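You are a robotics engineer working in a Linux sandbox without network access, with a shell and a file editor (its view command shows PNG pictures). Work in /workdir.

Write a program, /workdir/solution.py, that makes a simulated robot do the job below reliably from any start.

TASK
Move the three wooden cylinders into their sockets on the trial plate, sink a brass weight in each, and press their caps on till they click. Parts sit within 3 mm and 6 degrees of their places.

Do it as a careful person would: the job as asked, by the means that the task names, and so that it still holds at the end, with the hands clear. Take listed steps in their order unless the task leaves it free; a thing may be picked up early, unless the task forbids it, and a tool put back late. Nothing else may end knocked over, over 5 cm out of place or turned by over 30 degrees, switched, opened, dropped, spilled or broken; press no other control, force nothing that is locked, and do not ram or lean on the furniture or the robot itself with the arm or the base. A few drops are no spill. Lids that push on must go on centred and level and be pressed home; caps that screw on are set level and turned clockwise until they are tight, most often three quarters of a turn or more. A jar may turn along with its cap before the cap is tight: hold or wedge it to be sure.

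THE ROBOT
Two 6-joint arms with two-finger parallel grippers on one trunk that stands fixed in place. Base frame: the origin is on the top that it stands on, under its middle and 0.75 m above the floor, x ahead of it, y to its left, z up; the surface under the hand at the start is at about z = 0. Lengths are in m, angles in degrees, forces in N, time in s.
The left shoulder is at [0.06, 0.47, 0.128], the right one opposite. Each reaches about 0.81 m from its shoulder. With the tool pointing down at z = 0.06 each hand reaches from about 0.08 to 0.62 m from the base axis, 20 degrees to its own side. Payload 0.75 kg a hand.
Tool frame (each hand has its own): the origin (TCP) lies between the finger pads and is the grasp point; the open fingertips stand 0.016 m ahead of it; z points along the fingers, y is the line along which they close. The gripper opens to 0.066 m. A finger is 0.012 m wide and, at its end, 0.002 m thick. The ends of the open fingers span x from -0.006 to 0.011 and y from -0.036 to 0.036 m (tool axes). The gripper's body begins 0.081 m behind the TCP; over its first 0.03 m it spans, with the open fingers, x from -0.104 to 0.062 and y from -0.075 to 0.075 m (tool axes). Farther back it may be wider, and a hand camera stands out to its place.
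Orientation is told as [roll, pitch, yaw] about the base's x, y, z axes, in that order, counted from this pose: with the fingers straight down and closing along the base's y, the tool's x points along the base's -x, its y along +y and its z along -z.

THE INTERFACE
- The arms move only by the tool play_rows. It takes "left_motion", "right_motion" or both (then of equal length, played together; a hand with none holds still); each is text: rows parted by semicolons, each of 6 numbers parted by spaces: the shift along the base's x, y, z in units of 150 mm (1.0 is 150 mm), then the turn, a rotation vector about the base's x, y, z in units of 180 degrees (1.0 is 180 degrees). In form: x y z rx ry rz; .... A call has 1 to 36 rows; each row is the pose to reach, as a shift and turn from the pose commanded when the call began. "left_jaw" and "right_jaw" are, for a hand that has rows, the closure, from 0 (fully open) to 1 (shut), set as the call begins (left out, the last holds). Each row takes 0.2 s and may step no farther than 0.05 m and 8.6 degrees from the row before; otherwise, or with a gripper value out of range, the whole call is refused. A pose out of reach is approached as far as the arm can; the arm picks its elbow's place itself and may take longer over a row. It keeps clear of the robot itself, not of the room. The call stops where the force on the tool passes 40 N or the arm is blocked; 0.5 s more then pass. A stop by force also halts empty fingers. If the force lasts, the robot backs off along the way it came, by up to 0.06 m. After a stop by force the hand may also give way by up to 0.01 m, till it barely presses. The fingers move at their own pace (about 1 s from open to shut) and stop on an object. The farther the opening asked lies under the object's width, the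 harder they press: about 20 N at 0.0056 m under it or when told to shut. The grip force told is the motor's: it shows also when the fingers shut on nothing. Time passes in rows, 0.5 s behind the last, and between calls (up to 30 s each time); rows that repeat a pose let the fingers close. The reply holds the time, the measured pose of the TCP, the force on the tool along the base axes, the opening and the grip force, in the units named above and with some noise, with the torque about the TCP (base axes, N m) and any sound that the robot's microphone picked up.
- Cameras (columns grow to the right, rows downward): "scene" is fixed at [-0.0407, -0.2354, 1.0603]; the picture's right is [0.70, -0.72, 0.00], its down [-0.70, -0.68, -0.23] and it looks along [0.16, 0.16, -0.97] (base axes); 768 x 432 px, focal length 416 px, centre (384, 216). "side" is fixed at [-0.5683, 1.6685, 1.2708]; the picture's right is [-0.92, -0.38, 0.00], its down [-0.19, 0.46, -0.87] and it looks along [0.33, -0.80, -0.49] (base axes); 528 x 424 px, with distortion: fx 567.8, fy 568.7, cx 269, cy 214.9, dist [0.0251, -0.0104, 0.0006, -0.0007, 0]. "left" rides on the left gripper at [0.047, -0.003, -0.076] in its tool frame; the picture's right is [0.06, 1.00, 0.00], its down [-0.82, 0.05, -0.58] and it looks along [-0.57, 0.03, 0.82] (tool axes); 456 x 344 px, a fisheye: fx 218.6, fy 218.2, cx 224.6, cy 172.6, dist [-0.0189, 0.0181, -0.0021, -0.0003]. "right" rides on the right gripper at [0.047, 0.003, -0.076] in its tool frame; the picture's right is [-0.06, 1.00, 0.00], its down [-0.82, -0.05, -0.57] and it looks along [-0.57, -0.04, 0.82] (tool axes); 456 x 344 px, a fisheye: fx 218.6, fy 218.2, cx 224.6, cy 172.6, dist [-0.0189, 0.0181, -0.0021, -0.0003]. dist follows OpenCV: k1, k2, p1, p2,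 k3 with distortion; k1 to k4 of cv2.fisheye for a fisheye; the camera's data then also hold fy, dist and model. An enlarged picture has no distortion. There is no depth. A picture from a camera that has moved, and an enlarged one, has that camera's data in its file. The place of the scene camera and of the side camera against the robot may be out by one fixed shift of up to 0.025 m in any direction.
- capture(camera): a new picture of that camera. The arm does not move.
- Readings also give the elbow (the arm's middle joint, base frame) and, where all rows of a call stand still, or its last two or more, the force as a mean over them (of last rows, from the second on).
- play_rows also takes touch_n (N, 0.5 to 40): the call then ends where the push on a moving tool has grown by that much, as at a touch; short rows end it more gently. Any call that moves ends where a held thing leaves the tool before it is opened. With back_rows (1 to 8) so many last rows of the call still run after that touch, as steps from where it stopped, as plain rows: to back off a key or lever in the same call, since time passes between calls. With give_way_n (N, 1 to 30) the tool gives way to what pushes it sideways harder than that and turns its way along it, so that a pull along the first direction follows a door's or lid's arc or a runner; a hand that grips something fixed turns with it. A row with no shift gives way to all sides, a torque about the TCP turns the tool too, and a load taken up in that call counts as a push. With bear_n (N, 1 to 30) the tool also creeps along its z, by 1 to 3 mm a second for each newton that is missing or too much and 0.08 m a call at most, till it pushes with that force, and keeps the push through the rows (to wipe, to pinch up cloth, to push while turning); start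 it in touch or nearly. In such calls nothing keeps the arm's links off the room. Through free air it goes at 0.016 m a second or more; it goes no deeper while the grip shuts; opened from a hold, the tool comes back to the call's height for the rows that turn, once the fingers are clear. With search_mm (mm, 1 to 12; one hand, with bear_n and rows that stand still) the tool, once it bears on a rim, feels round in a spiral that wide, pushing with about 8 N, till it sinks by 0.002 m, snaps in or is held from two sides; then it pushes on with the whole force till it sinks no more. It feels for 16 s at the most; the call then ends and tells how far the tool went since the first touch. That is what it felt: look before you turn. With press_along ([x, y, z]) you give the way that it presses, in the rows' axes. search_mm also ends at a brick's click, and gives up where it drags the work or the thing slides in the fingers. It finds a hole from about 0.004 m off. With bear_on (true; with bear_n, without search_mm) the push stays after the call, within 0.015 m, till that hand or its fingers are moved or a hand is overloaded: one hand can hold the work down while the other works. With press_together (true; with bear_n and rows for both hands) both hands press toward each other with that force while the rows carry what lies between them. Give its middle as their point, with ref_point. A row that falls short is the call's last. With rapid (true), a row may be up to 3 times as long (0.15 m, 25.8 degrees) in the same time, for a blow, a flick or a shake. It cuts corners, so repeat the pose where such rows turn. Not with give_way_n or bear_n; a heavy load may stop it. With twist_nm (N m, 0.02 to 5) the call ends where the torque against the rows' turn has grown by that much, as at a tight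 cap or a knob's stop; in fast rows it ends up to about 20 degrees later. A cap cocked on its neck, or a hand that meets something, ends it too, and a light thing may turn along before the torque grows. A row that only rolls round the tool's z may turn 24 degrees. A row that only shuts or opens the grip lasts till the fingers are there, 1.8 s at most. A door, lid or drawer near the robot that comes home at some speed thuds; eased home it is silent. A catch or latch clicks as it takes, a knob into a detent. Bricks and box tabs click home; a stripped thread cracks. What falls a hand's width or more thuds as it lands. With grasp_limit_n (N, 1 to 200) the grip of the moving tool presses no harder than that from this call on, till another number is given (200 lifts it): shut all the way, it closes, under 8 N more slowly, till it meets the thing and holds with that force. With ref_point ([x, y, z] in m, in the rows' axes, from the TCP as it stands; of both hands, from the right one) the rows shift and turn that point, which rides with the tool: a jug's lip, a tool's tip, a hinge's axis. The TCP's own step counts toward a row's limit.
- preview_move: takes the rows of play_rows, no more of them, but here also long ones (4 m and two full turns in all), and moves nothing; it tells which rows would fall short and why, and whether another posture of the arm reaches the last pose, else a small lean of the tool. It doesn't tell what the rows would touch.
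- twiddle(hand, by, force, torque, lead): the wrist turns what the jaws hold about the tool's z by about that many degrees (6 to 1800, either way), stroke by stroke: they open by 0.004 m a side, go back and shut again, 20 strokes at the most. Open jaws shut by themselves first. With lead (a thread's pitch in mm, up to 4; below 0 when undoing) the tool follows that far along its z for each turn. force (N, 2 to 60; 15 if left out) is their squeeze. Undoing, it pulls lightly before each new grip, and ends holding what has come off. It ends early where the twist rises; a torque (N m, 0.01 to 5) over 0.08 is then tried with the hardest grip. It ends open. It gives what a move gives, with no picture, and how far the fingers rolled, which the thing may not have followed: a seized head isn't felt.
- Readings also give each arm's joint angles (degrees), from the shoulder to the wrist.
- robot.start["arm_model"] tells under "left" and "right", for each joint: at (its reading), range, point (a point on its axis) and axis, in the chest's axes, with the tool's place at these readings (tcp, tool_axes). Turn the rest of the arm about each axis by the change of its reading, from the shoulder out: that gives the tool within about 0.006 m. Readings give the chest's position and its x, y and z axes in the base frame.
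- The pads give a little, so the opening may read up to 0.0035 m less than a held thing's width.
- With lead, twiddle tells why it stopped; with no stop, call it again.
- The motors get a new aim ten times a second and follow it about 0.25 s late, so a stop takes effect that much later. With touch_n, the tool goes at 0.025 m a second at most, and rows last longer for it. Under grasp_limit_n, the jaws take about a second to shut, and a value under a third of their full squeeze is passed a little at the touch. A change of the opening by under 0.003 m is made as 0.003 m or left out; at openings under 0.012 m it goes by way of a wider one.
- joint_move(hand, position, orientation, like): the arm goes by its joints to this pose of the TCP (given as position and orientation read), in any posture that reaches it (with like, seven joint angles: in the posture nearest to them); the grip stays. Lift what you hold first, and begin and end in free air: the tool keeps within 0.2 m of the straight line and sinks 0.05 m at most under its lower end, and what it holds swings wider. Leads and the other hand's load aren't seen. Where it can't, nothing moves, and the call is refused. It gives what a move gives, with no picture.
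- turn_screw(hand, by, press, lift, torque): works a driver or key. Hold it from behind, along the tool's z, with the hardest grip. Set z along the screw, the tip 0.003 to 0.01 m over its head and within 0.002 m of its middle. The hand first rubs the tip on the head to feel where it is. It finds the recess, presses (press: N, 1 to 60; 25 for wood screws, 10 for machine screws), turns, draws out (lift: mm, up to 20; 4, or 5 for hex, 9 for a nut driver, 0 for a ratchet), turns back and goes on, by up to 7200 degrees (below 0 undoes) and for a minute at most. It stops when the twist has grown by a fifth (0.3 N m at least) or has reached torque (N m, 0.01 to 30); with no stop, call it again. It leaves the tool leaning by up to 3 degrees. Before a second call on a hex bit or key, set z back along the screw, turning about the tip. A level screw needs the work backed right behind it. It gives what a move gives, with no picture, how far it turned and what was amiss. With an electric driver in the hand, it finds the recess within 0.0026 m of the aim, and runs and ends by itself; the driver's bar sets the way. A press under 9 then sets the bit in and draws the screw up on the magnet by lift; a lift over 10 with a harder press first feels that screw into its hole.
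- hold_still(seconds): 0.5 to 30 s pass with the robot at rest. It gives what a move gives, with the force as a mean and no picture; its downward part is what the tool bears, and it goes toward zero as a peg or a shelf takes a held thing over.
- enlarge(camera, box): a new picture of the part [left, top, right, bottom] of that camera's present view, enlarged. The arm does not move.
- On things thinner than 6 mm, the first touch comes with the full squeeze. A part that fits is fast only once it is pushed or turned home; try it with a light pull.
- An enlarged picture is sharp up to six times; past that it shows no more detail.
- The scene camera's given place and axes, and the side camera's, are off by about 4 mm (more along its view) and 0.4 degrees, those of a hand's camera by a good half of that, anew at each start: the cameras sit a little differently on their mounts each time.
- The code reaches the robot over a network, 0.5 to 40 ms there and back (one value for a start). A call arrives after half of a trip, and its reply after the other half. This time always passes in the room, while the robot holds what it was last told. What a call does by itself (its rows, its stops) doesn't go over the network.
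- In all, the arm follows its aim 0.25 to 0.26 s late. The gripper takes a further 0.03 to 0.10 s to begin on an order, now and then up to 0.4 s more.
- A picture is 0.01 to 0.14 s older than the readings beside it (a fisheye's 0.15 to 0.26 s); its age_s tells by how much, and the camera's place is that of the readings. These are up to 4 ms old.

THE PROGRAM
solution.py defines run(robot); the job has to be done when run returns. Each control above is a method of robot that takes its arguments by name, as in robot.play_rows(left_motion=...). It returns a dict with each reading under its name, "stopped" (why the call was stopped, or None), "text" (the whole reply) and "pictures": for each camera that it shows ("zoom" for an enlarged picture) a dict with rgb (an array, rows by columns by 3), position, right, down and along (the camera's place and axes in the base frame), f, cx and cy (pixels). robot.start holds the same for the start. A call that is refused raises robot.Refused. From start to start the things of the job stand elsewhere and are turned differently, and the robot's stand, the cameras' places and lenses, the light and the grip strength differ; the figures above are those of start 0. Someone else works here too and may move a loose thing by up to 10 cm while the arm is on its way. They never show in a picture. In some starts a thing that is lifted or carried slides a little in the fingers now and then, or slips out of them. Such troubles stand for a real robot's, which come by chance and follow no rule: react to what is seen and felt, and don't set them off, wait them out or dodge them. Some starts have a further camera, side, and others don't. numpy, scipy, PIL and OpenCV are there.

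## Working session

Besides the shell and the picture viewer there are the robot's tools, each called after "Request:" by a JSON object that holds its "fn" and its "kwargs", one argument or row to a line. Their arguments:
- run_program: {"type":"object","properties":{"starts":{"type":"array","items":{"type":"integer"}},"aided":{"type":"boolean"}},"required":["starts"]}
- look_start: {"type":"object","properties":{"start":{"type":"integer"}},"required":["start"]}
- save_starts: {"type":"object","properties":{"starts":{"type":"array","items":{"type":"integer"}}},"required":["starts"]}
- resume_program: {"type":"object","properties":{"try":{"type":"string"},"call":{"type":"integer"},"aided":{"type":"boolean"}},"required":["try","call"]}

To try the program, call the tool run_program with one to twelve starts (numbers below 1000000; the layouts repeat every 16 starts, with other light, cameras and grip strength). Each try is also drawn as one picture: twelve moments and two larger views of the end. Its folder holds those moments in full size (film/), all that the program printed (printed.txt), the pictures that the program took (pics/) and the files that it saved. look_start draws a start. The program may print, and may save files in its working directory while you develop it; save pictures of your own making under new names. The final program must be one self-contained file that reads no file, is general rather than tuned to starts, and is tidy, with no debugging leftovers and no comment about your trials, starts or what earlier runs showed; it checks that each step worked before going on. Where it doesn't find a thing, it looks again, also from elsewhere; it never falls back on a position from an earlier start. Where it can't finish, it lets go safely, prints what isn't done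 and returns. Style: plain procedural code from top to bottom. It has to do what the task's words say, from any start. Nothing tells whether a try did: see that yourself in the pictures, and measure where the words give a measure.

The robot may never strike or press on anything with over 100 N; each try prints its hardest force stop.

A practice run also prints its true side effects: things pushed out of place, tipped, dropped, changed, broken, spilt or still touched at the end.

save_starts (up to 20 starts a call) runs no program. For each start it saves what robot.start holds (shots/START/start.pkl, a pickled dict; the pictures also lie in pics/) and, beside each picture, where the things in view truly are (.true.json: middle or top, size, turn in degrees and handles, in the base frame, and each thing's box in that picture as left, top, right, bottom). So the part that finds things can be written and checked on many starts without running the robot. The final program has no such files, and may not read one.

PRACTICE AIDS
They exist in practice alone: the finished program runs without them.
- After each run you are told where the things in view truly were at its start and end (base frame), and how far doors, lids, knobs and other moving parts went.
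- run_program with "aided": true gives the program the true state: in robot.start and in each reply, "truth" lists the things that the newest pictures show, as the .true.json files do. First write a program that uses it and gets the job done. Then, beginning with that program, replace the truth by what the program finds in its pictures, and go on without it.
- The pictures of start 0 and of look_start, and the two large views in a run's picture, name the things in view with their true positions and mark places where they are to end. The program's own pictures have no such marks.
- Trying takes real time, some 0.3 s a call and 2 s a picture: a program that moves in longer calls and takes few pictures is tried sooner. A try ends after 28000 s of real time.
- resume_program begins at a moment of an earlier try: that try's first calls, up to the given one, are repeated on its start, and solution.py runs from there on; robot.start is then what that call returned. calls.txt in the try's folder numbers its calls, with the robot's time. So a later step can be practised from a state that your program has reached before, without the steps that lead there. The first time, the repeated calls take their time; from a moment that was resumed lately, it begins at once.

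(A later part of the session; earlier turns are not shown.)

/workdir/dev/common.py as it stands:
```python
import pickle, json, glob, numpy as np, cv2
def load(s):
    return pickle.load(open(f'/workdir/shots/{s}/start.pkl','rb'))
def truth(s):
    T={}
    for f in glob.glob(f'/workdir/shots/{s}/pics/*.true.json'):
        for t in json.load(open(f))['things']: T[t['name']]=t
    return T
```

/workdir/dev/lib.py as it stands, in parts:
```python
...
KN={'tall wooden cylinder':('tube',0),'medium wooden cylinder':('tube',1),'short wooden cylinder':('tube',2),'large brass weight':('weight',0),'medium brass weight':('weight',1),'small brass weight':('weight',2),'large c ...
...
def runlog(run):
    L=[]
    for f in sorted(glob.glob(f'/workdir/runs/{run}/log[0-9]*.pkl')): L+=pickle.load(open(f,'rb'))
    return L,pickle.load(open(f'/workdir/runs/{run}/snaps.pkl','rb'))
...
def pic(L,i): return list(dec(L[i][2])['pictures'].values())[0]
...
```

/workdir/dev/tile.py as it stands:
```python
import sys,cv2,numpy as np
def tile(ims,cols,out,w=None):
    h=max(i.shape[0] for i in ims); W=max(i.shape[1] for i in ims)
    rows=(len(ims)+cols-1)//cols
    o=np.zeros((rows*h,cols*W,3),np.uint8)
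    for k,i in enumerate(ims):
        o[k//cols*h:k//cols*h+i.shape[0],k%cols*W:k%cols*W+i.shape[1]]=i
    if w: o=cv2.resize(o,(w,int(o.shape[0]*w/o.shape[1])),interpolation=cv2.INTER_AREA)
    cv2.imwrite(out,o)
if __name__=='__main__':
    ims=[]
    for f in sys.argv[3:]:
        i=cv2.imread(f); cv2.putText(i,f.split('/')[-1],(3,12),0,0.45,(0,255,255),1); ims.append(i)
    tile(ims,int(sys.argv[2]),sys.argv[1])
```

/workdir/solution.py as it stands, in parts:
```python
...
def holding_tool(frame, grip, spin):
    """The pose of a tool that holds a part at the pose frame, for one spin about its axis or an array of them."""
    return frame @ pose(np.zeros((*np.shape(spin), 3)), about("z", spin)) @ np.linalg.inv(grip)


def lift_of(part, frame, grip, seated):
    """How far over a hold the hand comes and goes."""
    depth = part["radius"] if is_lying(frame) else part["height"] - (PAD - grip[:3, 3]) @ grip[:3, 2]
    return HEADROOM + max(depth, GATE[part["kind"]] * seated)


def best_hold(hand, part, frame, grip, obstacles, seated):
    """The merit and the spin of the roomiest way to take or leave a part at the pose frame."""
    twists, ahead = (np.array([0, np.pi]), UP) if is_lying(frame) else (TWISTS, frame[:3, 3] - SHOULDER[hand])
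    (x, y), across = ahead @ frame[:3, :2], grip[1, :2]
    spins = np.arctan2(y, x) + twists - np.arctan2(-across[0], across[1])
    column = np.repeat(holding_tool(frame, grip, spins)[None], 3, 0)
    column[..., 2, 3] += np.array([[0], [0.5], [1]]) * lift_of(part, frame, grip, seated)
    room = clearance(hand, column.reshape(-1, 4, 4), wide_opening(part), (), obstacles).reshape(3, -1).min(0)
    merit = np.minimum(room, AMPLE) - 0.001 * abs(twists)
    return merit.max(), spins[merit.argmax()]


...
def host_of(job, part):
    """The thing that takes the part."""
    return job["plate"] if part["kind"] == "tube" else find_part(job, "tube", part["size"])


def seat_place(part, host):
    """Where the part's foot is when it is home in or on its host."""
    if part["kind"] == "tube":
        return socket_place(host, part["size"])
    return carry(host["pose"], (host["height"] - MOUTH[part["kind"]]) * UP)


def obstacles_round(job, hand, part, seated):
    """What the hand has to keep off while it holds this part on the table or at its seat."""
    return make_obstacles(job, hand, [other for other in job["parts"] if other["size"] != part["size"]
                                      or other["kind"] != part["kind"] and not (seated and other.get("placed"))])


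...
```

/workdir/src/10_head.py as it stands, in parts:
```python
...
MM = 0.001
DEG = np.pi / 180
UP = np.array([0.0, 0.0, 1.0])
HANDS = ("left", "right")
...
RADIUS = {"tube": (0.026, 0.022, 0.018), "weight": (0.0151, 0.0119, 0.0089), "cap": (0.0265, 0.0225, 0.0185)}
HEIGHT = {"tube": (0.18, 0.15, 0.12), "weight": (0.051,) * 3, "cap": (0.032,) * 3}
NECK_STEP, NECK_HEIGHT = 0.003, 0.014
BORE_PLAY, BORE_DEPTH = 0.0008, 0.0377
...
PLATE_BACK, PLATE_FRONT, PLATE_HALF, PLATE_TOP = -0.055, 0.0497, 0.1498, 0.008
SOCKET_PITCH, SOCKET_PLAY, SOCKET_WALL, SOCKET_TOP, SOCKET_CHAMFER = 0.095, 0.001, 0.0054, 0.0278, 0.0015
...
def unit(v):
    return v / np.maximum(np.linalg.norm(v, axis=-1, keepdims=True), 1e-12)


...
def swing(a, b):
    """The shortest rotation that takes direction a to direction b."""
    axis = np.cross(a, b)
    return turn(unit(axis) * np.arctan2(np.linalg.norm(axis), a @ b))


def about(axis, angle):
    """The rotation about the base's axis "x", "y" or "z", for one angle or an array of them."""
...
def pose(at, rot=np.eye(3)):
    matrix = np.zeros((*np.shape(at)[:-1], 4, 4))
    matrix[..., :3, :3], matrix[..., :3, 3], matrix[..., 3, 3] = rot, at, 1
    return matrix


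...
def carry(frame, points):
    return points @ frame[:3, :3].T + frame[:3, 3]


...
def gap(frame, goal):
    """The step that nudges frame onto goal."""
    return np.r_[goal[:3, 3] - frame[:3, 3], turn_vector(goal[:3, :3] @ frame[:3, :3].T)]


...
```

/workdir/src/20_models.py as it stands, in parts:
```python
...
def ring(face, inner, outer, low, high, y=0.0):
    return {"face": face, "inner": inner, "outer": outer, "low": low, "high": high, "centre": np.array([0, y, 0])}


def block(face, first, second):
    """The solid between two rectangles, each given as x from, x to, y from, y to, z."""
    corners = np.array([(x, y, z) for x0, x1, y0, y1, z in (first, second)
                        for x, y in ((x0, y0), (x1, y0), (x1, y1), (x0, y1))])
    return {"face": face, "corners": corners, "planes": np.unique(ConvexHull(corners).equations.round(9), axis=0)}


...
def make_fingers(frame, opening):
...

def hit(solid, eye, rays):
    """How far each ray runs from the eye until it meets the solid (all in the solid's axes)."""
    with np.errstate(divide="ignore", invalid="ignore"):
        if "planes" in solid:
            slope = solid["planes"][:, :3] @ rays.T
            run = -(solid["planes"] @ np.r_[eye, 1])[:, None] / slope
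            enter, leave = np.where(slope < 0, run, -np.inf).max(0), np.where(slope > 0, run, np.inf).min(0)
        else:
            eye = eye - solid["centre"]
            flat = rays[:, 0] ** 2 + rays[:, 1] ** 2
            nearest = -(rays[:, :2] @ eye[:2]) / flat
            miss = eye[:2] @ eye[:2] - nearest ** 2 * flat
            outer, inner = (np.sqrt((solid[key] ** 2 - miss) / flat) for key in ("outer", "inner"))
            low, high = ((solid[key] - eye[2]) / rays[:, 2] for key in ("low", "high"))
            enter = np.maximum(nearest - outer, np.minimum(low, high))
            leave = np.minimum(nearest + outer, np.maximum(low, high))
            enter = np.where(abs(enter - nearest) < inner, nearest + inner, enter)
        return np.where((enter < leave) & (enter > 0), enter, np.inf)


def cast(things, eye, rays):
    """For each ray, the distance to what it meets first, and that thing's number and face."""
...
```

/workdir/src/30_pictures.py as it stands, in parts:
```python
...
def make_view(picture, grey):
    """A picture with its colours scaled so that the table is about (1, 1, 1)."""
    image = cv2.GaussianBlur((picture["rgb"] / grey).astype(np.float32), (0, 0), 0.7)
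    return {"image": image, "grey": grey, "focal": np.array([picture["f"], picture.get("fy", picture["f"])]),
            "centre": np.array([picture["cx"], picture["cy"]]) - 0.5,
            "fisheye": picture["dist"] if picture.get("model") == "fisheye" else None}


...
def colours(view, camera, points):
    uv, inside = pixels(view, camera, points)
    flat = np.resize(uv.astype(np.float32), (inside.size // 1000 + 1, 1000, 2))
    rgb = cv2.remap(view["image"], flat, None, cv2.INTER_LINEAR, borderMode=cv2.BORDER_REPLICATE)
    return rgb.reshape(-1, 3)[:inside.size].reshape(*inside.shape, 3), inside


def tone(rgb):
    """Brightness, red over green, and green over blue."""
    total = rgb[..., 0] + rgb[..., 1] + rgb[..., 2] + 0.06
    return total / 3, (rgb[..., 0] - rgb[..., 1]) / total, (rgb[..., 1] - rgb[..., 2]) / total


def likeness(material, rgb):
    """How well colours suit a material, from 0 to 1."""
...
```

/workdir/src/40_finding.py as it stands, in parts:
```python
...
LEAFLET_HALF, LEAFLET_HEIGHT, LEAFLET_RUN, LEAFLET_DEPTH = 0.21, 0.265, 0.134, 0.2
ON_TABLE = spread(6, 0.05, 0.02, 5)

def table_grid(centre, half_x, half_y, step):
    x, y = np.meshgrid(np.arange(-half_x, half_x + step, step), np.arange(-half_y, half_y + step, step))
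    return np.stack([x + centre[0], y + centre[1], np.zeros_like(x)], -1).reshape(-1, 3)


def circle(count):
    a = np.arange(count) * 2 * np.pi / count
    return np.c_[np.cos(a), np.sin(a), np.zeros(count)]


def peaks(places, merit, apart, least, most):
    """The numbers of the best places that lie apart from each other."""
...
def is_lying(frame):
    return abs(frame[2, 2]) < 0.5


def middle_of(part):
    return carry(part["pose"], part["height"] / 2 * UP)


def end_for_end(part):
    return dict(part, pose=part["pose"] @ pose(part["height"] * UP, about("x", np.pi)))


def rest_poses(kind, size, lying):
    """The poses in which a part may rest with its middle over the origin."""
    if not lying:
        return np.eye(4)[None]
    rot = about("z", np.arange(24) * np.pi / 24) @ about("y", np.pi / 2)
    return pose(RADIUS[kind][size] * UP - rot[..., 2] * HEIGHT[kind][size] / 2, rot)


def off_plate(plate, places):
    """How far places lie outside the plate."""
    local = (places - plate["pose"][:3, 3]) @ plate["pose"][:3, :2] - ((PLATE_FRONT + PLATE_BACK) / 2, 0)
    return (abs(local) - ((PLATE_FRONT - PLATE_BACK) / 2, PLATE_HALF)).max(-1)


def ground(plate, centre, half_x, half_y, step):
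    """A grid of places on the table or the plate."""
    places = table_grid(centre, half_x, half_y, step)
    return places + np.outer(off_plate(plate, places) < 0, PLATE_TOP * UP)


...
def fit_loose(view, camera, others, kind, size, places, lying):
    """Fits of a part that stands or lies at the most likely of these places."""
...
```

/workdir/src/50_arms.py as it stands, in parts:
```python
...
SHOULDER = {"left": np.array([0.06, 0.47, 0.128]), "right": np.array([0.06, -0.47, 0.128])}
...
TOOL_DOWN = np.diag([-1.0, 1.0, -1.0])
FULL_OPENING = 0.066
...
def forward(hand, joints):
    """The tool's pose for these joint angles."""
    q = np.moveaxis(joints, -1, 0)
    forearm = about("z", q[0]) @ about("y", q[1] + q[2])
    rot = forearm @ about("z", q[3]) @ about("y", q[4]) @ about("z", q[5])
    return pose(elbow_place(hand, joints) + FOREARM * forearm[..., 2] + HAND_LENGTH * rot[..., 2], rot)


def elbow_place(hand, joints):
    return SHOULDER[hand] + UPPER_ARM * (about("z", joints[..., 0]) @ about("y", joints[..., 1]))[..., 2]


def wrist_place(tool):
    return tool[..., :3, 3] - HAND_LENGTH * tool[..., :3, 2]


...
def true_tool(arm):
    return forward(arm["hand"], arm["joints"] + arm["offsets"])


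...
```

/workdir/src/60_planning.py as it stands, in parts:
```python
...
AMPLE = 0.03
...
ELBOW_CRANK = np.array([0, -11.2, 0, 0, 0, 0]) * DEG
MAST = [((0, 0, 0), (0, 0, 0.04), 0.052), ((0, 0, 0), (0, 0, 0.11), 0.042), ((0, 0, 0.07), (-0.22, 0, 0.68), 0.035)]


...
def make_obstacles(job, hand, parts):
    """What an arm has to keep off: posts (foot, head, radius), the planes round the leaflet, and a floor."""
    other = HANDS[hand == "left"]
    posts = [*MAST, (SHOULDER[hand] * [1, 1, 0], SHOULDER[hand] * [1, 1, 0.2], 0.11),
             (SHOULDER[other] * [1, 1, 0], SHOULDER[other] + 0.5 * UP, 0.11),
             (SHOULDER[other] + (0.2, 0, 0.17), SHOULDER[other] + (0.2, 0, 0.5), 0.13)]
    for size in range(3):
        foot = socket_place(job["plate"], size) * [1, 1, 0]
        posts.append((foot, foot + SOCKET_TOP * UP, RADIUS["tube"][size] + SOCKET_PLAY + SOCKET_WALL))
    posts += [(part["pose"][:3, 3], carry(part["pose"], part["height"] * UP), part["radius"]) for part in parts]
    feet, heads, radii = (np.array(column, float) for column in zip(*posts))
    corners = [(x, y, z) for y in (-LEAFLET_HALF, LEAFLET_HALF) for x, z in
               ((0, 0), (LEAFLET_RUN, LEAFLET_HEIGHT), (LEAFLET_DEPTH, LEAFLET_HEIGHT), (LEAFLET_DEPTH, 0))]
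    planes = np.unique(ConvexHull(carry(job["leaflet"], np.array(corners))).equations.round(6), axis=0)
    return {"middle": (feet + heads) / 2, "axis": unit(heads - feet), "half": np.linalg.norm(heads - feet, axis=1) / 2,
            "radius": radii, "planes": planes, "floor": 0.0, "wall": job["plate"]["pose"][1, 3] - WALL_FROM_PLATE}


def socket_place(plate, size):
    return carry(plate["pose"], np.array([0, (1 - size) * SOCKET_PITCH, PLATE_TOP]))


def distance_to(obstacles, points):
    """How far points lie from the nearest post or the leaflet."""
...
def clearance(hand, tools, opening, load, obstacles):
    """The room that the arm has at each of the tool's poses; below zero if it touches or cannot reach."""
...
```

View /workdir/tmp/o.png

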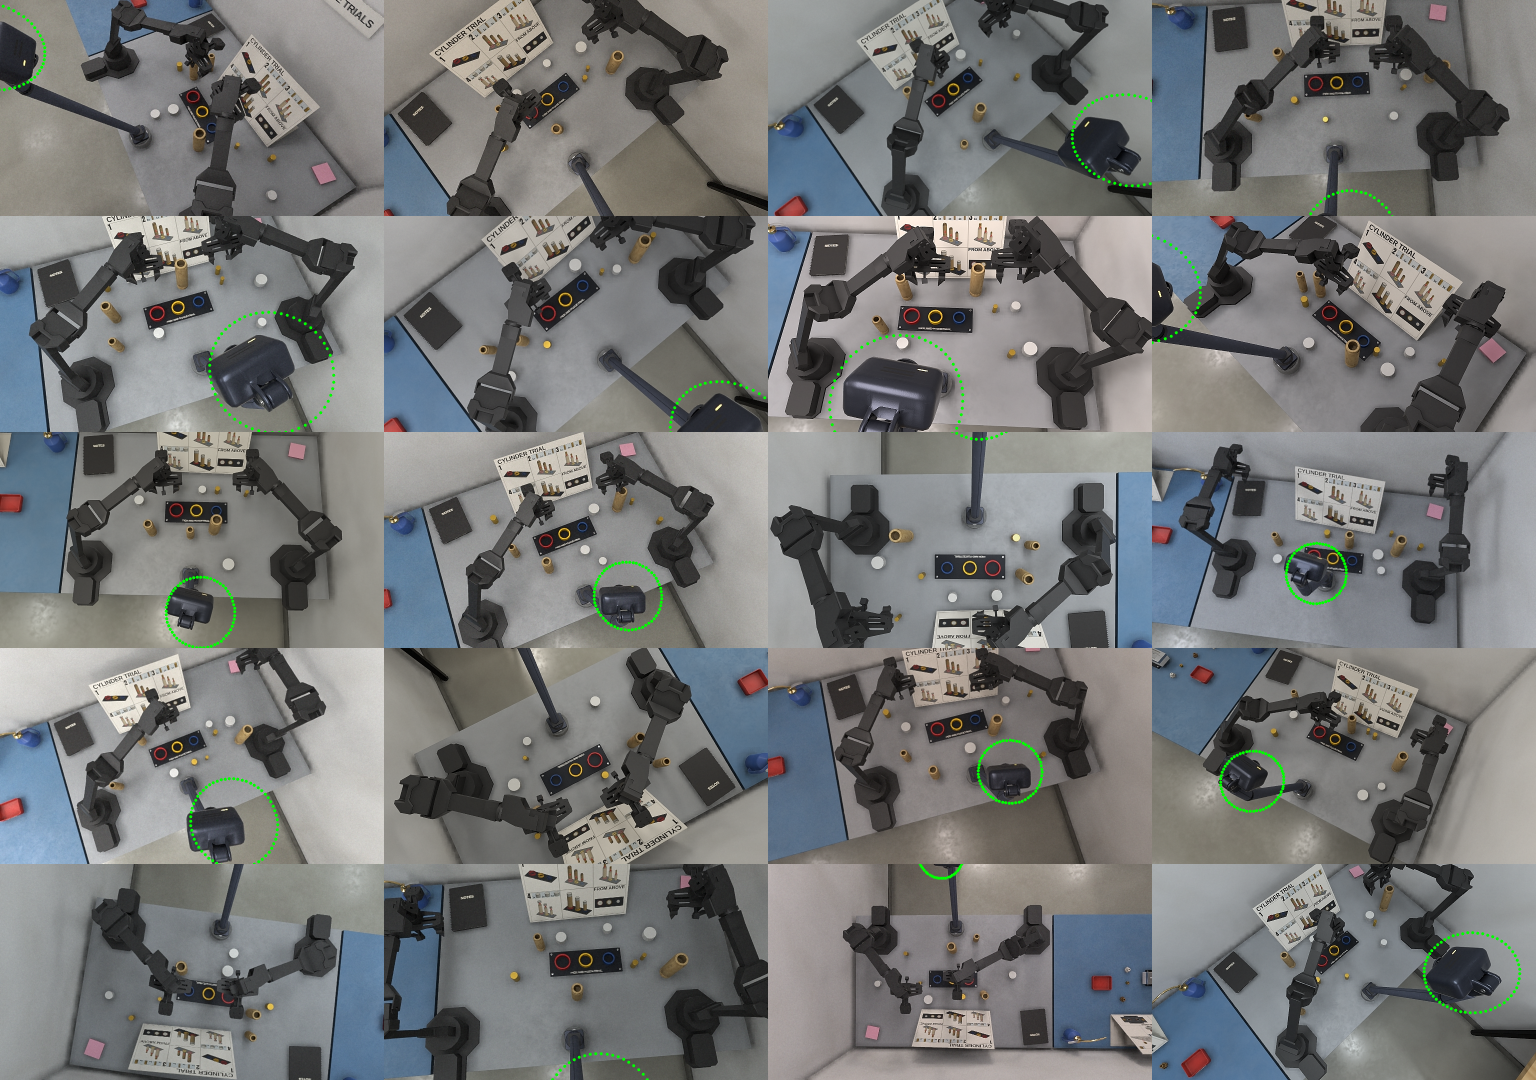

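```bash
cd /workdir && cd dev && python moved.py 012_start3 012_start15 012_start0 012_start1 | cut -c1-200; cd ..; python - <<'E'
p='src/20_models.py'; s=open(p).read()
s=s.replace('''def hit(solid''','''def make_post(foot, head, radius):
    axis = np.subtract(head, foot)
    height = np.linalg.norm(axis)
    return {"kind": "post", "radius": radius, "height": height, "pose": pose(foot, swing(UP, unit(axis + 1e-9))),
            "solids": [ring("knuckle", 0, radius, 0, height)]}


def hit(solid''')
open(p,'w').write(s)
p='src/60_planning.py'; s=open(p).read()
s=s.replace('''MAST = [((0, 0, 0), (0, 0, 0.04), 0.052), ((0, 0, 0), (0, 0, 0.11), 0.042), ((0, 0, 0.07), (-0.22, 0, 0.68), 0.035)]
''','''MAST = [((0, 0, 0), (0, 0, 0.04), 0.052), ((0, 0, 0), (0, 0, 0.11), 0.042), ((0, 0, 0.07), (-0.22, 0, 0.68), 0.035),
        ((-0.13, -0.075, 0.7), (-0.13, 0.035, 0.7), 0.048)]
''')
s=s.replace('''    corners = [(x, y, z) for y in (-LEAFLET_HALF, LEAFLET_HALF) for x, z in
               ((0, 0), (LEAFLET_RUN, LEAFLET_HEIGHT), (LEAFLET_DEPTH, LEAFLET_HEIGHT), (LEAFLET_DEPTH, 0))]
    planes = np.unique(ConvexHull(carry(job["leaflet"], np.array(corners))).equations.round(6), axis=0)
''','''    planes = LEAFLET["planes"] @ np.linalg.inv(job["leaflet"])
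''')
s=s.replace('''def socket_place(''','''def make_blockers(job):
    """Rough models of all that may hide a part: the leaflet, the mast and both arms."""
    posts, things = list(MAST), [{"kind": "leaflet", "pose": job["leaflet"], "solids": [LEAFLET]}]
    for hand, arm in job["arms"].items():
        tool, foot = true_tool(arm), SHOULDER[hand] * [1, 1, 0]
        crank, elbow = (elbow_place(hand, arm["joints"] + bend) for bend in (ELBOW_CRANK, 0))
        body = carry(tool, np.array([(0, 0, -90), (0, -76, -88), (0, 76, -88), (0, 0, -118), (-127, 0, -118)]) * MM)
        posts += [(foot, foot + 0.02 * UP, 0.1), (foot, SHOULDER[hand], 0.06), (SHOULDER[hand], crank, 0.035),
                  (crank, elbow, 0.06), (elbow, wrist_place(tool), 0.045), (wrist_place(tool), body[0], 0.042),
                  (*body[1:3], 0.028), (*body[3:], 0.03)]
        things.append(dict(make_fingers(tool, arm["opening"]), in_hand=False))
    return things + [make_post(*post) for post in posts]


def socket_place(''')
open(p,'w').write(s)
p='src/40_finding.py'; s=open(p).read()
s=s.replace('''ON_TABLE =''','''LEAFLET = block("knuckle", (0, LEAFLET_DEPTH, -LEAFLET_HALF, LEAFLET_HALF, 0),
                (LEAFLET_RUN, LEAFLET_DEPTH, -LEAFLET_HALF, LEAFLET_HALF, LEAFLET_HEIGHT))
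ON_TABLE =''',1)
open(p,'w').write(s)
E
cd dev; cat > t26.py <<'E'
# scores of logged identify zooms, labelled by truth
from lib import *
import re
from multiprocessing import Pool
def feats(view,camera,part,others):
    eye=camera[:3,3];r,h=part['radius'],part['height']
    if part['kind']=='cap':
        P=np.vstack([q*r*circle(12)+h*UP for q in(.3,.8)]);Q=np.vstack([(r+.005)*circle(24)+z*UP for z in(0,h)])
    else:
        P=np.vstack([.7*r*circle(8)+z*h*UP for z in(.1,.3,.5,.7,.9)]);Q=np.vstack([(r+.005)*circle(24)+z*UP for z in(0,h/2,h)])
    P,Q=carry(part['pose'],P),carry(part['pose'],Q)
    _,o,f=cast([part,*others],eye,unit(P-eye));_,_,b=cast(others,eye,unit(P-eye));_,oq,_=cast([part,*others],eye,unit(Q-eye))
    c,ins=colours(view,camera,P);cq,_=colours(view,camera,Q);m=(o==0)&ins
    if m.sum()<3: return [m.mean(),0,0,0,0]
    mat={'cap':'grey','tube':'wood','weight':'brass'}[part['kind']]
    l=tone(c[m])[0];lq=tone(cq[oq<0])[0]
    return [m.mean(),likeness(mat,c[m]).mean(),np.isin(b[m],('yellow','brass','crown')).mean(),np.percentile(l,10)/np.percentile(l,90),np.median(l)/np.median(lq) if len(lq) else 0]
def one(run):
    L,S=runlog(run);T={};TT=[];out=[]
    for n,k,r in L:
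        T=dict(T); T.update({KN[t['name']]:np.array(t['centre']) for t in r.get('truth',[]) if t['name'] in KN}); TT.append(T)
    seen=set()
    for line in open(f'/workdir/runs/{run}/notes.txt'):
        m=re.match(r'\[(\d+) .*\] spot (\w+) \[(.*?)\] (\w+)',line)
        if not m: continue
        i,kind,place=int(m[1]),m[2],np.array([*map(float,m[3].split()),0])
        key=(kind,tuple((place*50).round()),m[4])
        if key in seen: continue
        seen.add(key)
        job,a,k=[s for s in S if s[0]=='spot_parts' and s[1]<=i][-1][2];view,camera=a[:2]
        zoom=make_view(pic(L,i),view['grey']);B=make_blockers(job);fits=[]
        for size in range(3):
            others=[job['plate'],*[p for p in job['parts'] if (p['kind'],p['size'])!=(kind,size)],*B]
            fits+=[(p,others) for lying in (False,True)[:1+bool(job['lost'])] for p in fit_loose(zoom,camera,others,kind,size,ground(job['plate'],place,.03,.03,.002),lying)]
        if not fits: out.append((run,i,kind,m[4],False,0,0,[0]*5,0));continue
        p,others=max(fits,key=lambda f:f[0]['support'])
        ok=(kind,p['size']) in TT[i] and np.linalg.norm(middle_of(p)-TT[i][kind,p['size']])<.035
        out.append((run,i,kind,m[4],ok,p['support'],p['shown'],feats(zoom,camera,p,others),is_lying(p['pose'])))
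    return out
if __name__=='__main__':
    R=sum(Pool(2).map(one,sys.argv[1:],1),[])
    for kind in RADIUS:
        for ok in (True,False):
            x=sorted([r for r in R if r[2]==kind and r[4]==ok],key=lambda r:r[5]*(1 if ok else -1)); print(kind,ok,len(x))
            for r in x[:13 if kind=='cap' else 5]: print('  ',r[0][-7:],r[1],r[3],f"{r[5]:.2f}/{r[6]}",np.array(r[7]),'L'*int(r[8]))
E
time OMP_NUM_THREADS=1 python t26.py 012_start3 012_start15 012_start0 012_start1
```

```text
012_start3
   403->404 t305.1: large brass weight [316.  75. 190.] -> [316.  75. 176.] tilt 0 hand dist 0.02->0.02
   466->467 t350.9: medium brass weight [313. -22. 159.] -> [316. -20. 146.] tilt 0 hand dist 0.01->0.02
   524->525 t392.2: small brass weight [ 315. -113.  131.] -> [ 316. -114.  116.] tilt 0 hand dist 0.02->0.02
012_start15
   345->346 t240.0: large brass weight [240.  29.  70.] -> [205.  32.  15.] tilt 90 hand dist 0.02->0.18
   489->490 t336.0: small brass weight [ 116. -114.  128.] -> [ 115. -114.  116.] tilt 0 hand dist 0.02->0.02
012_start0
   400->401 t306.7: medium brass weight [216. -21. 160.] -> [214. -20. 146.] tilt 0 hand dist 0.02->0.02
   474->475 t365.1: large brass weight [215.  74. 190.] -> [215.  76. 176.] tilt 0 hand dist 0.02->0.02
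012_start1
   406->407 t318.3: medium brass weight [216. -20. 161.] -> [216. -20. 146.] tilt 0 hand dist 0.02->0.02
   469->470 t361.9: small brass weight [ 215. -116.  129.] -> [ 216. -116.  116.] tilt 0 hand dist 0.02->0.02
tube True 12
   _start3 6 scene 0.91/129 [1.   1.   0.   0.51 0.75] 
   _start0 5 scene 0.92/117 [1.   0.94 0.   0.35 0.92] 
   _start3 5 scene 0.96/158 [1.   1.   0.   0.61 0.79] 
   _start3 7 scene 0.96/103 [1.   1.   0.   0.6  0.66] 
   start15 5 scene 0.99/85 [1.   1.   0.   0.37 1.11] 
tube False 0
weight True 17
   _start0 9 scene 0.68/41 [1.   0.78 0.   0.46 1.57] 
   _start0 122 scene 0.71/41 [1.   0.78 0.   0.46 1.58] 
   start15 10 scene 0.76/67 [1.   0.95 0.   0.57 1.48] 
   start15 307 scene 0.76/67 [1.   0.95 0.   0.56 1.55] 
   _start0 10 scene 0.77/69 [1.   0.85 0.   0.43 1.74] 
weight False 23
   _start0 514 left 0.64/25 [0.12 1.   1.   0.85 0.  ] L
   _start3 29 scene 0.48/54 [1.   0.25 0.23 0.56 0.  ] 
   _start3 11 scene 0.47/45 [0.95 0.52 0.5  0.18 0.  ] 
   _start3 12 scene 0.44/54 [1.   0.25 0.23 0.57 0.  ] 
   _start0 32 scene 0.43/37 [0.97 0.43 0.41 0.18 0.  ] 
cap True 12
   start15 14 scene 0.86/37 [1.   1.   0.   0.99 1.72] 
   start15 15 scene 0.91/54 [1.   1.   0.   0.99 1.83] 
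   _start0 14 scene 0.95/37 [1.   1.   0.   0.99 1.7 ] 
   _start3 13 scene 0.97/37 [1.   1.   0.   0.99 1.61] 
   _start3 767 scene 0.98/54 [1.   1.   0.   0.98 1.59] 
   _start0 13 scene 0.98/54 [1.   1.   0.   0.96 1.67] 
   _start1 13 scene 0.98/54 [1.   1.   0.   0.99 1.72] 
   _start3 15 scene 1.00/45 [1.   1.   0.   0.99 1.59] 
   start15 16 scene 1.00/45 [1.   1.   0.   0.99 1.69] 
   _start0 15 scene 1.00/45 [1.   1.   0.   0.99 1.71] 
   _start1 14 scene 1.00/37 [1.   1.   0.   0.99 1.73] 
   _start1 15 scene 1.00/45 [1.   1.   0.   0.99 1.69] 
cap False 186
   start15 69 scene 0.92/13 [0.04 0.   0.   0.   0.  ] 
   _start0 123 scene 0.85/13 [0.29 1.   0.   0.84 1.47] 
   _start3 475 scene 0.77/13 [0.33 1.   0.   0.91 3.16] 
   _start0 292 scene 0.75/12 [0.04 0.   0.   0.   0.  ] 
   _start3 765 right 0.68/19 [0.46 1.   0.   0.93 1.89] 
   start15 37 scene 0.68/31 [0.79 1.   0.   0.93 1.55] 
   start15 268 scene 0.65/17 [0.79 0.99 0.   0.85 1.06] 
   _start3 37 scene 0.64/14 [0.12 1.   0.   0.99 0.  ] 
   _start3 416 scene 0.64/39 [0.75 1.   0.   0.52 1.32] 
   _start0 99 scene 0.63/19 [0.12 1.   0.   0.88 0.88] 
   _start0 102 scene 0.62/26 [0.5  1.   0.   0.97 0.  ] 
   _start0 340 scene 0.62/13 [0.25 1.   0.   0.86 0.96] 
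   _start0 413 scene 0.62/26 [0.21 1.   0.   0.64 1.19] 
real	0m16.999s
user	0m31.039s
sys	0m0.538s
```

```bash
cd /workdir && cat > src/65_choosing.py <<'E'
# ---------------------------------------------------------------- choosing how to carry a part

PAD = np.array([0.003, 0.0, 0.011])
GRASP_DEPTH = {"tube": 0.032, "weight": 0.017, "cap": 0.018}
MOUTH = {"tube": SOCKET_TOP - PLATE_TOP, "weight": BORE_DEPTH, "cap": NECK_HEIGHT}
GATE = dict(MOUTH, cap=NECK_HEIGHT + HEIGHT["weight"][0] - BORE_DEPTH)
HEADROOM = 0.036
STEEPEST_TILT = {"tube": (20, 25, 30), "weight": (30, 30, 30), "cap": (30, 30, 30)}
RELAY_COST, LEAST_ROOM = 0.012, -0.004
TWISTS = np.arange(-150, 151, 10) * DEG


def grips_for(part):
    """The poses, in tool axes, in which a part may be held: near its upper end, or by its middle if it lies."""
    depth, height = GRASP_DEPTH[part["kind"]], part["height"]
    if is_lying(part["pose"]):
        tilts = np.arange(50, 111, 10) if part["kind"] == "tube" else np.arange(40, 141, 10)
        tilts, level = np.r_[tilts, tilts - 180], height / 2
    elif is_upright(part["pose"]):
        tilts, level = np.r_[0:46:5, -10, -20], height - depth
    else:
        tilts, level = 180 + np.r_[-40, -30, 30:61:10], depth
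    return [pose(PAD - rot[2] * level, rot.T) for rot in about("y", -tilts * DEG) @ TOOL_DOWN]


def wide_opening(part):
    return min(2 * part["radius"] + 0.022, FULL_OPENING)


def holding_tool(frame, grip, spin):
    """The pose of a tool that holds a part at the pose frame, for one spin about its axis or an array of them."""
    return frame @ pose(np.zeros((*np.shape(spin), 3)), about("z", spin)) @ np.linalg.inv(grip)


def lift_of(part, frame, grip, seated):
    """How far over a hold the hand comes and goes."""
    level = (PAD - grip[:3, 3]) @ grip[:3, 2]
    depth = part["radius"] if is_lying(frame) else part["height"] - level if is_upright(frame) else level
    return HEADROOM + max(depth, GATE[part["kind"]] * seated)


def best_hold(hand, part, frame, grip, obstacles, seated):
    """The merit and the spin of the roomiest way to take or leave a part at the pose frame."""
    twists, ahead = (np.array([0, np.pi]), UP) if is_lying(frame) else (TWISTS, frame[:3, 3] - SHOULDER[hand])
    (x, y), across = ahead @ frame[:3, :2], grip[1, :2]
    spins = np.arctan2(y, x) + twists - np.arctan2(-across[0], across[1]) + np.pi * (frame[2, 2] < 0)
    column = np.repeat(holding_tool(frame, grip, spins)[None], 3, 0)
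    column[..., 2, 3] += np.array([[0], [0.5], [1]]) * lift_of(part, frame, grip, seated)
    room = clearance(hand, column.reshape(-1, 4, 4), wide_opening(part), (), obstacles).reshape(3, -1).min(0)
    merit = np.minimum(room, AMPLE) - 0.001 * abs(twists * frame[2, 2])
    return merit.max(), spins[merit.argmax()]


def find_part(job, kind, size):
    return next((part for part in job["parts"] if (part["kind"], part["size"]) == (kind, size)), None)


def host_of(job, part):
    """The thing that takes the part."""
    return job["plate"] if part["kind"] == "tube" else find_part(job, "tube", part["size"])


def seat_place(part, host):
    """Where the part's foot is when it is home in or on its host."""
    if part["kind"] == "tube":
        return socket_place(host, part["size"])
    return carry(host["pose"], (host["height"] - MOUTH[part["kind"]]) * UP)


def obstacles_round(job, hand, part, seated):
    """What the hand has to keep off while it holds this part on the table or at its seat."""
    return make_obstacles(job, hand, [other for other in job["parts"] if other["size"] != part["size"]
                                      or other["kind"] != part["kind"] and not (seated and other.get("placed"))])


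def free_spots(job, part):
    """Bare spots of the table round the plate, each with the distance to the nearest thing."""
    spots = table_grid((0.26, 0), 0.18, 0.3, 0.01)
    posts = distance_to(obstacles_round(job, "left", part, False), spots + 0.01 * UP)
    room = np.minimum(posts, off_plate(job["plate"], spots) + 0.01)
    enough = 0.06 + (part["radius"] if is_upright(part["pose"]) else part["height"] / 2)
    merit = np.where(room > part["radius"] + 0.025, np.minimum(room, enough) - 0.05 * abs(spots[:, 1]), -1)
    return [(spots[n], room[n], 0.03 * (enough - merit[n])) for n in peaks(spots, merit, 0.05, 0, 30)]


def choose_way(job, part):
    """How best to carry a part: its merit, the least room on the whole way home, the hand, the grip, and the pose
    on the table to leave the part in if it cannot go to its seat at once ("relay")."""
    obstacles = {key: obstacles_round(job, key[0], part, key[1]) for key in product(HANDS, (False, True))}

    def rooms(frame, grips, seated=False, wanted=None):
        return np.array([[best_hold(hand, part, frame, grip, obstacles[hand, seated], seated)[0]
                          if wanted is None or wanted[side, n] else -1 for n, grip in enumerate(grips)]
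                         for side, hand in enumerate(HANDS)])

    def way_from(frame, stages):
        """The best way from the pose frame, straight to the seat or to the beginning of one of the ways stages."""
        grips = grips_for(dict(part, pose=frame))
        taking = rooms(frame, grips)
        strain = 0.012 * abs(abs(np.array(grips)[:, 0, 2]) - 0.17) * is_upright(frame)
        room = np.minimum(taking[:, :seating.shape[1]], seating) if is_upright(frame) else taking - 1
        options = [(room - strain[:room.shape[1]], room, None)]
        for stage in stages if taking.max() > LEAST_ROOM else ():
            room = np.minimum(taking, rooms(stage["pose"], grips, wanted=taking > LEAST_ROOM))
            merit = 0.8 * np.minimum(room - strain, stage["merit"]) + 0.1 * (room - strain + stage["merit"])
            options.append((merit - RELAY_COST - stage["penalty"], np.minimum(room, stage["room"]), stage["pose"]))
        merit, room, relay = max(options, key=lambda option: option[0].max())
        best = np.unravel_index(merit.argmax(), merit.shape)
        return {"part": part, "pose": frame, "merit": merit[best], "room": room[best], "hand": HANDS[best[0]],
                "grip": grips[best[1]], "relay": relay}

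    def best_way(stages):
        either_way_up = part["kind"] == "weight" and is_lying(part["pose"])
        frames = [part["pose"], end_for_end(part)["pose"]][:1 + either_way_up]
        return max((way_from(frame, stages) for frame in frames), key=lambda way: way["merit"])

    steep_grips = grips_for(dict(part, pose=np.eye(4)))[:STEEPEST_TILT[part["kind"]][part["size"]] // 5 + 1]
    seating = rooms(pose(seat_place(part, host_of(job, part))), steep_grips, True)
    way = best_way([])
    if way["merit"] < AMPLE - RELAY_COST:
        spots = free_spots(job, part)
        standing = [dict(way_from(pose(spot), []), penalty=penalty) for spot, _, penalty in spots]
        way = best_way(standing)
        if way["room"] < RELAY_COST and not is_upright(part["pose"]):
            headings = pose(np.zeros((12, 3)), about("z", np.arange(12) * np.pi / 6)) @ rest_poses(part["kind"], part["size"], True)[0]
            lying = [dict(way_from(pose(spot) @ heading, [stage]), penalty=0) for (spot, room, _), stage in zip(spots, standing)
                     if room > part["height"] / 2 + 0.015 and stage["room"] > 0 for heading in headings]
            way = best_way(standing + sorted(lying, key=lambda stage: -stage["merit"])[:40])
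    return way


E
python - <<'E'
p='/workdir/src/40_finding.py'; s=open(p).read()
s=s.replace('''def middle_of(''','''def is_upright(frame):
    return frame[2, 2] >= 0.5


def middle_of(''')
open(p,'w').write(s)
E
cd dev; cat t5.py
```

```text
from lib import *
J=pickle.load(open('/workdir/tmp/layouts.pkl','rb'))
for s in map(int,sys.argv[1:]):
    job=J[s];cur={h:stance_tool(h,PARKED) for h in HANDS};o=f'{s}: ';t0=time.time()
    def go(h,goal,op,load=(),held=None):
        global o
        tools,room=plan_path(h,cur[h],goal,op,load,make_obstacles(job,h,[p for p in job['parts'] if p is not held]));cur[h]=goal
        if room<0.012: o+=f'!{room*1e3:.0f}'
    for kind in RADIUS:
        for k in range(9):
            todo=[p for p in job['parts'] if p['kind']==kind and not p.get('placed')]
            if not todo: break
            w=max((choose_way(job,p) for p in todo),key=lambda w:w['merit']-0.002*w['part']['size'])
            p,h,g,spot=w['part'],w['hand'],w['grip'],w['spot'];o+=f" {kind[0]}{p['size']}{h[0]}{-np.arcsin(g[0,2])/DEG:.0f}:{w['merit']*1e3:.0f}"+('' if spot is None else '>%d,%d'%tuple(spot[:2]*100))
            oh=HANDS[h=='left']
            if not np.allclose(cur[oh],stance_tool(oh,PARKED)): go(oh,stance_tool(oh,PARKED),.05)
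            tw=best_hold(h,p,p['pose'],g,obstacles_round(job,h,p,False),False)[1]
            go(h,raised(holding_tool(p['pose'],g,tw),lift_of(p,p['pose'],g,False)),wide_opening(p))
            se=spot is None;pl=pose(seat_place(p,host_of(job,p)) if se else spot)
            tw=best_hold(h,p,pl,g,obstacles_round(job,h,p,se),se)[1]
            go(h,raised(holding_tool(pl,g,tw),lift_of(p,pl,g,se)),2*p['radius'],load_balls(p,g),p)
            p['pose']=pl;p['placed']=se
    print(o,f'| {time.time()-t0:.0f}s',flush=True)
```

```bash
cd /workdir/dev; cat > t27.py <<'E'
from lib import *
import copy
from multiprocessing import Pool
J=pickle.load(open('/workdir/tmp/layouts.pkl','rb'))
def case(n):
    g=np.random.default_rng(n); job=copy.deepcopy(J[n%16]); kind=sys.argv[1]; size=int(g.integers(3))
    for k in RADIUS:
        for s in range(3):
            if list(RADIUS).index(k)<list(RADIUS).index(kind) or k==kind and s!=size and g.random()<.5:
                p=find_part(job,k,s);p.update(pose=pose(seat_place(p,host_of(job,p))),placed=True)
    p=find_part(job,kind,size);a,b=p['pose'][:3,3],socket_place(job['plate'],size)
    ob=obstacles_round(job,'left',p,False)
    while 1:
        at=(a+(b-a)*g.random()**2*.7+g.normal(0,.03,3))*[1,1,0]
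        q=dict(p,pose=pose(at)@rest_poses(kind,size,True)[g.integers(24)])
        if g.random()<.5: q=end_for_end(q)
        if len(sys.argv)>3: q=end_for_end(dict(p,pose=pose(at)))
        ax=carry(q['pose'],np.outer(np.linspace(0,p['height'],8),UP))
        if distance_to(ob,ax).min()>p['radius'] and off_plate(job['plate'],ax).min()>p['radius']*.8: break
    p['pose']=q['pose'];return job,p
def one(n):
    job,p=case(n);t=time.time();w=choose_way(job,p)
    return n,p['size'],w['room'],w['merit'],w['relay'] is not None and is_lying(w['relay']),np.arctan2(-w['grip'][0,2],-w['grip'][2,2])/DEG,time.time()-t,middle_of(p)
if __name__=='__main__':
    R=Pool(2).map(one,range(int(sys.argv[2])),1)
    print(' '.join(f"{r[0]}/{r[1]}:{r[2]*1e3:.0f}{'L'*int(r[4])}@{r[5]:.0f}" for r in R)); print('ok',np.mean([r[2]>0 for r in R]),'time',np.mean([r[6] for r in R]),max(r[6] for r in R))
E
export OMP_NUM_THREADS=1; python t27.py weight 32; python t27.py tube 32
```

```text
0/2:21@60 1/1:19@-40 2/2:21@60 3/2:12L@110 4/2:21@-40 5/2:21@60 6/1:21@60 7/2:18@-40 8/2:21@60 9/1:24@-40 10/2:21@60 11/0:26@-40 12/1:24L@-80 13/2:21@60 14/0:26@-40 15/2:21@60 16/1:13@60 17/2:21L@80 18/2:21@60 19/1:5@50 20/2:22L@-100 21/0:21@60 22/2:21@60 23/0:26@-40 24/1:21L@-70 25/1:21@60 26/2:21L@-70 27/0:-3L@110 28/1:4L@120 29/2:21@60 30/0:26@-40 31/1:19@60
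ok 0.96875 time 3.4082153514027596 10.57178521156311
0/2:26@70 1/1:29@60 2/2:19@70 3/2:14@80 4/2:21@70 5/2:-0@90 6/1:30@60 7/2:29L@-100 8/2:29@60 9/1:-1011@-80 10/2:23@70 11/0:29@90 12/1:29@60 13/2:29@70 14/0:30@60 15/2:29@60 16/1:9@80 17/2:5L@-100 18/2:28@60 19/1:15@60 20/2:4L@110 21/0:29@60 22/2:17@70 23/0:25@90 24/1:19L@-110 25/1:30@60 26/2:17L@110 27/0:27@90 28/1:29@60 29/2:22@60 30/0:29@70 31/1:22@80
ok 0.9375 time 1.5447058528661728 6.264752149581909
```

```bash
cd /workdir/dev; export OMP_NUM_THREADS=1; python t27.py cap 24; python t27.py cap 16 up
```

```text
0/2:19L@120 1/1:23@50 2/2:19L@-70 3/2:19L@80 4/2:19@50 5/2:19L@100 6/1:23@50 7/2:19@50 8/2:19L@90 9/1:23@50 10/2:19@50 11/0:27L@-80 12/1:23L@-70 13/2:-1007@130 14/0:27@50 15/2:5@60 16/1:0L@-120 17/2:11@50 18/2:19L@80 19/1:23@50 20/2:12@60 21/0:27@50 22/2:19@50 23/0:27@50
ok 0.9583333333333334 time 5.896004716555278 12.231131553649902
0/2:19L@-130 1/1:23L@-130 2/2:19L@-130 3/2:19L@-130 4/2:19L@-130 5/2:15L@-130 6/1:23L@-130 7/2:19L@-130 8/2:19L@-130 9/1:23L@-130 10/2:19L@-130 11/0:22L@-130 12/1:23L@-130 13/2:19L@-130 14/0:10L@140 15/2:9L@140
ok 1.0 time 8.958625838160515 10.144428491592407
```

```bash
cd /workdir; for r in 012_start3 012_start15 012_start0 012_start1; do echo "## $r"; grep -E "lower" runs/$r/notes.txt | awk '{ $1="";$2="";$3=""; printf "%s;", $0 }' | sed -E 's/ +/ /g' | cut -c1-420; echo; done; cd dev; python - <<'E'
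from lib import *
R=pickle.load(open('/workdir/tmp/r3.pkl','rb'))
for run in ('012_start3','012_start15','012_start0','012_start1'):
    L,S=runlog(run)
    G=np.array([gap(forward(s[2],s[4]),forward(s[2],s[4]+s[7])) for s in S if s[0]=='play' and not(run[-2:]=='t3' and 690<s[1]<780)])
    print(run,np.percentile(np.linalg.norm(G[:,:3],axis=1)*1e3,[50,95,100]),np.percentile(np.linalg.norm(G[:,3:],axis=1)/DEG,[50,95,100]))
E
```

```text
## 012_start3
 True [-0.6 -1.7 -4.3]; True [-2.5 2. -8.4]; True [-0.4 -1.1 -5.2]; True [ 0.5 0.5 -4.2]; True [-1.2 -1.8 -7.1]; True [-0.5 -0.2 -4.5]; True [-0.2 0.1 -4.3]; True [ 0.6 0.2 -6.5]; False [-0. -1.4 -1. ]; False [ 0.4 -1.6 -1. ]; False [ 3. -2.4 -2. ]; False [ 0.5 -1.7 -3.1]; False [-0.2 -1.6 -2.9]; False [ 1.4 -3.7 -2.9]; False [ 0.8 -1.8 -0.8]; False [ 1. -1. -3.5]; False [ 3.4 -4. -2.5]; False [ 0. -1.4 -2.4]; False 

## 012_start15
 True [ 1. -3.1 -5.7]; True [-0.8 -1. -4.2]; True [ 0.2 -2.2 -4.6]; True [ 0.2 -0.6 -6.8]; True [-0.3 0.8 -4. ];

## 012_start0
 True [-1.6 1.9 -5.6]; True [-0.4 0.8 -5.5]; True [-1.1 -2.1 -4.5]; True [-0.1 -0.1 -7.5]; True [-0.3 -2.2 -5.2];

## 012_start1
 True [ 0.3 3.1 -5.3]; True [-0.6 1.9 -6.5]; True [-0.4 -1.2 -4.6]; True [-0.2 0.4 -4.2]; True [-0.3 -0.8 -6.1]; True [ 0.8 0.2 -5.5]; True [-0. -0.7 -5.8]; True [-1.2 -1. -4.9]; False [1.6 2. 0. ]; True [ 0.3 0.7 -5.1];

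012_start3 [ 4.36 10.16 12.53] [5.58 7.1  7.94]
012_start15 [13.68 15.57 21.91] [6.64 7.15 9.39]
012_start0 [ 5.52 12.57 18.31] [3.77 4.53 4.9 ]
012_start1 [ 6.76 13.06 18.92] [2.57 3.96 7.78]
```

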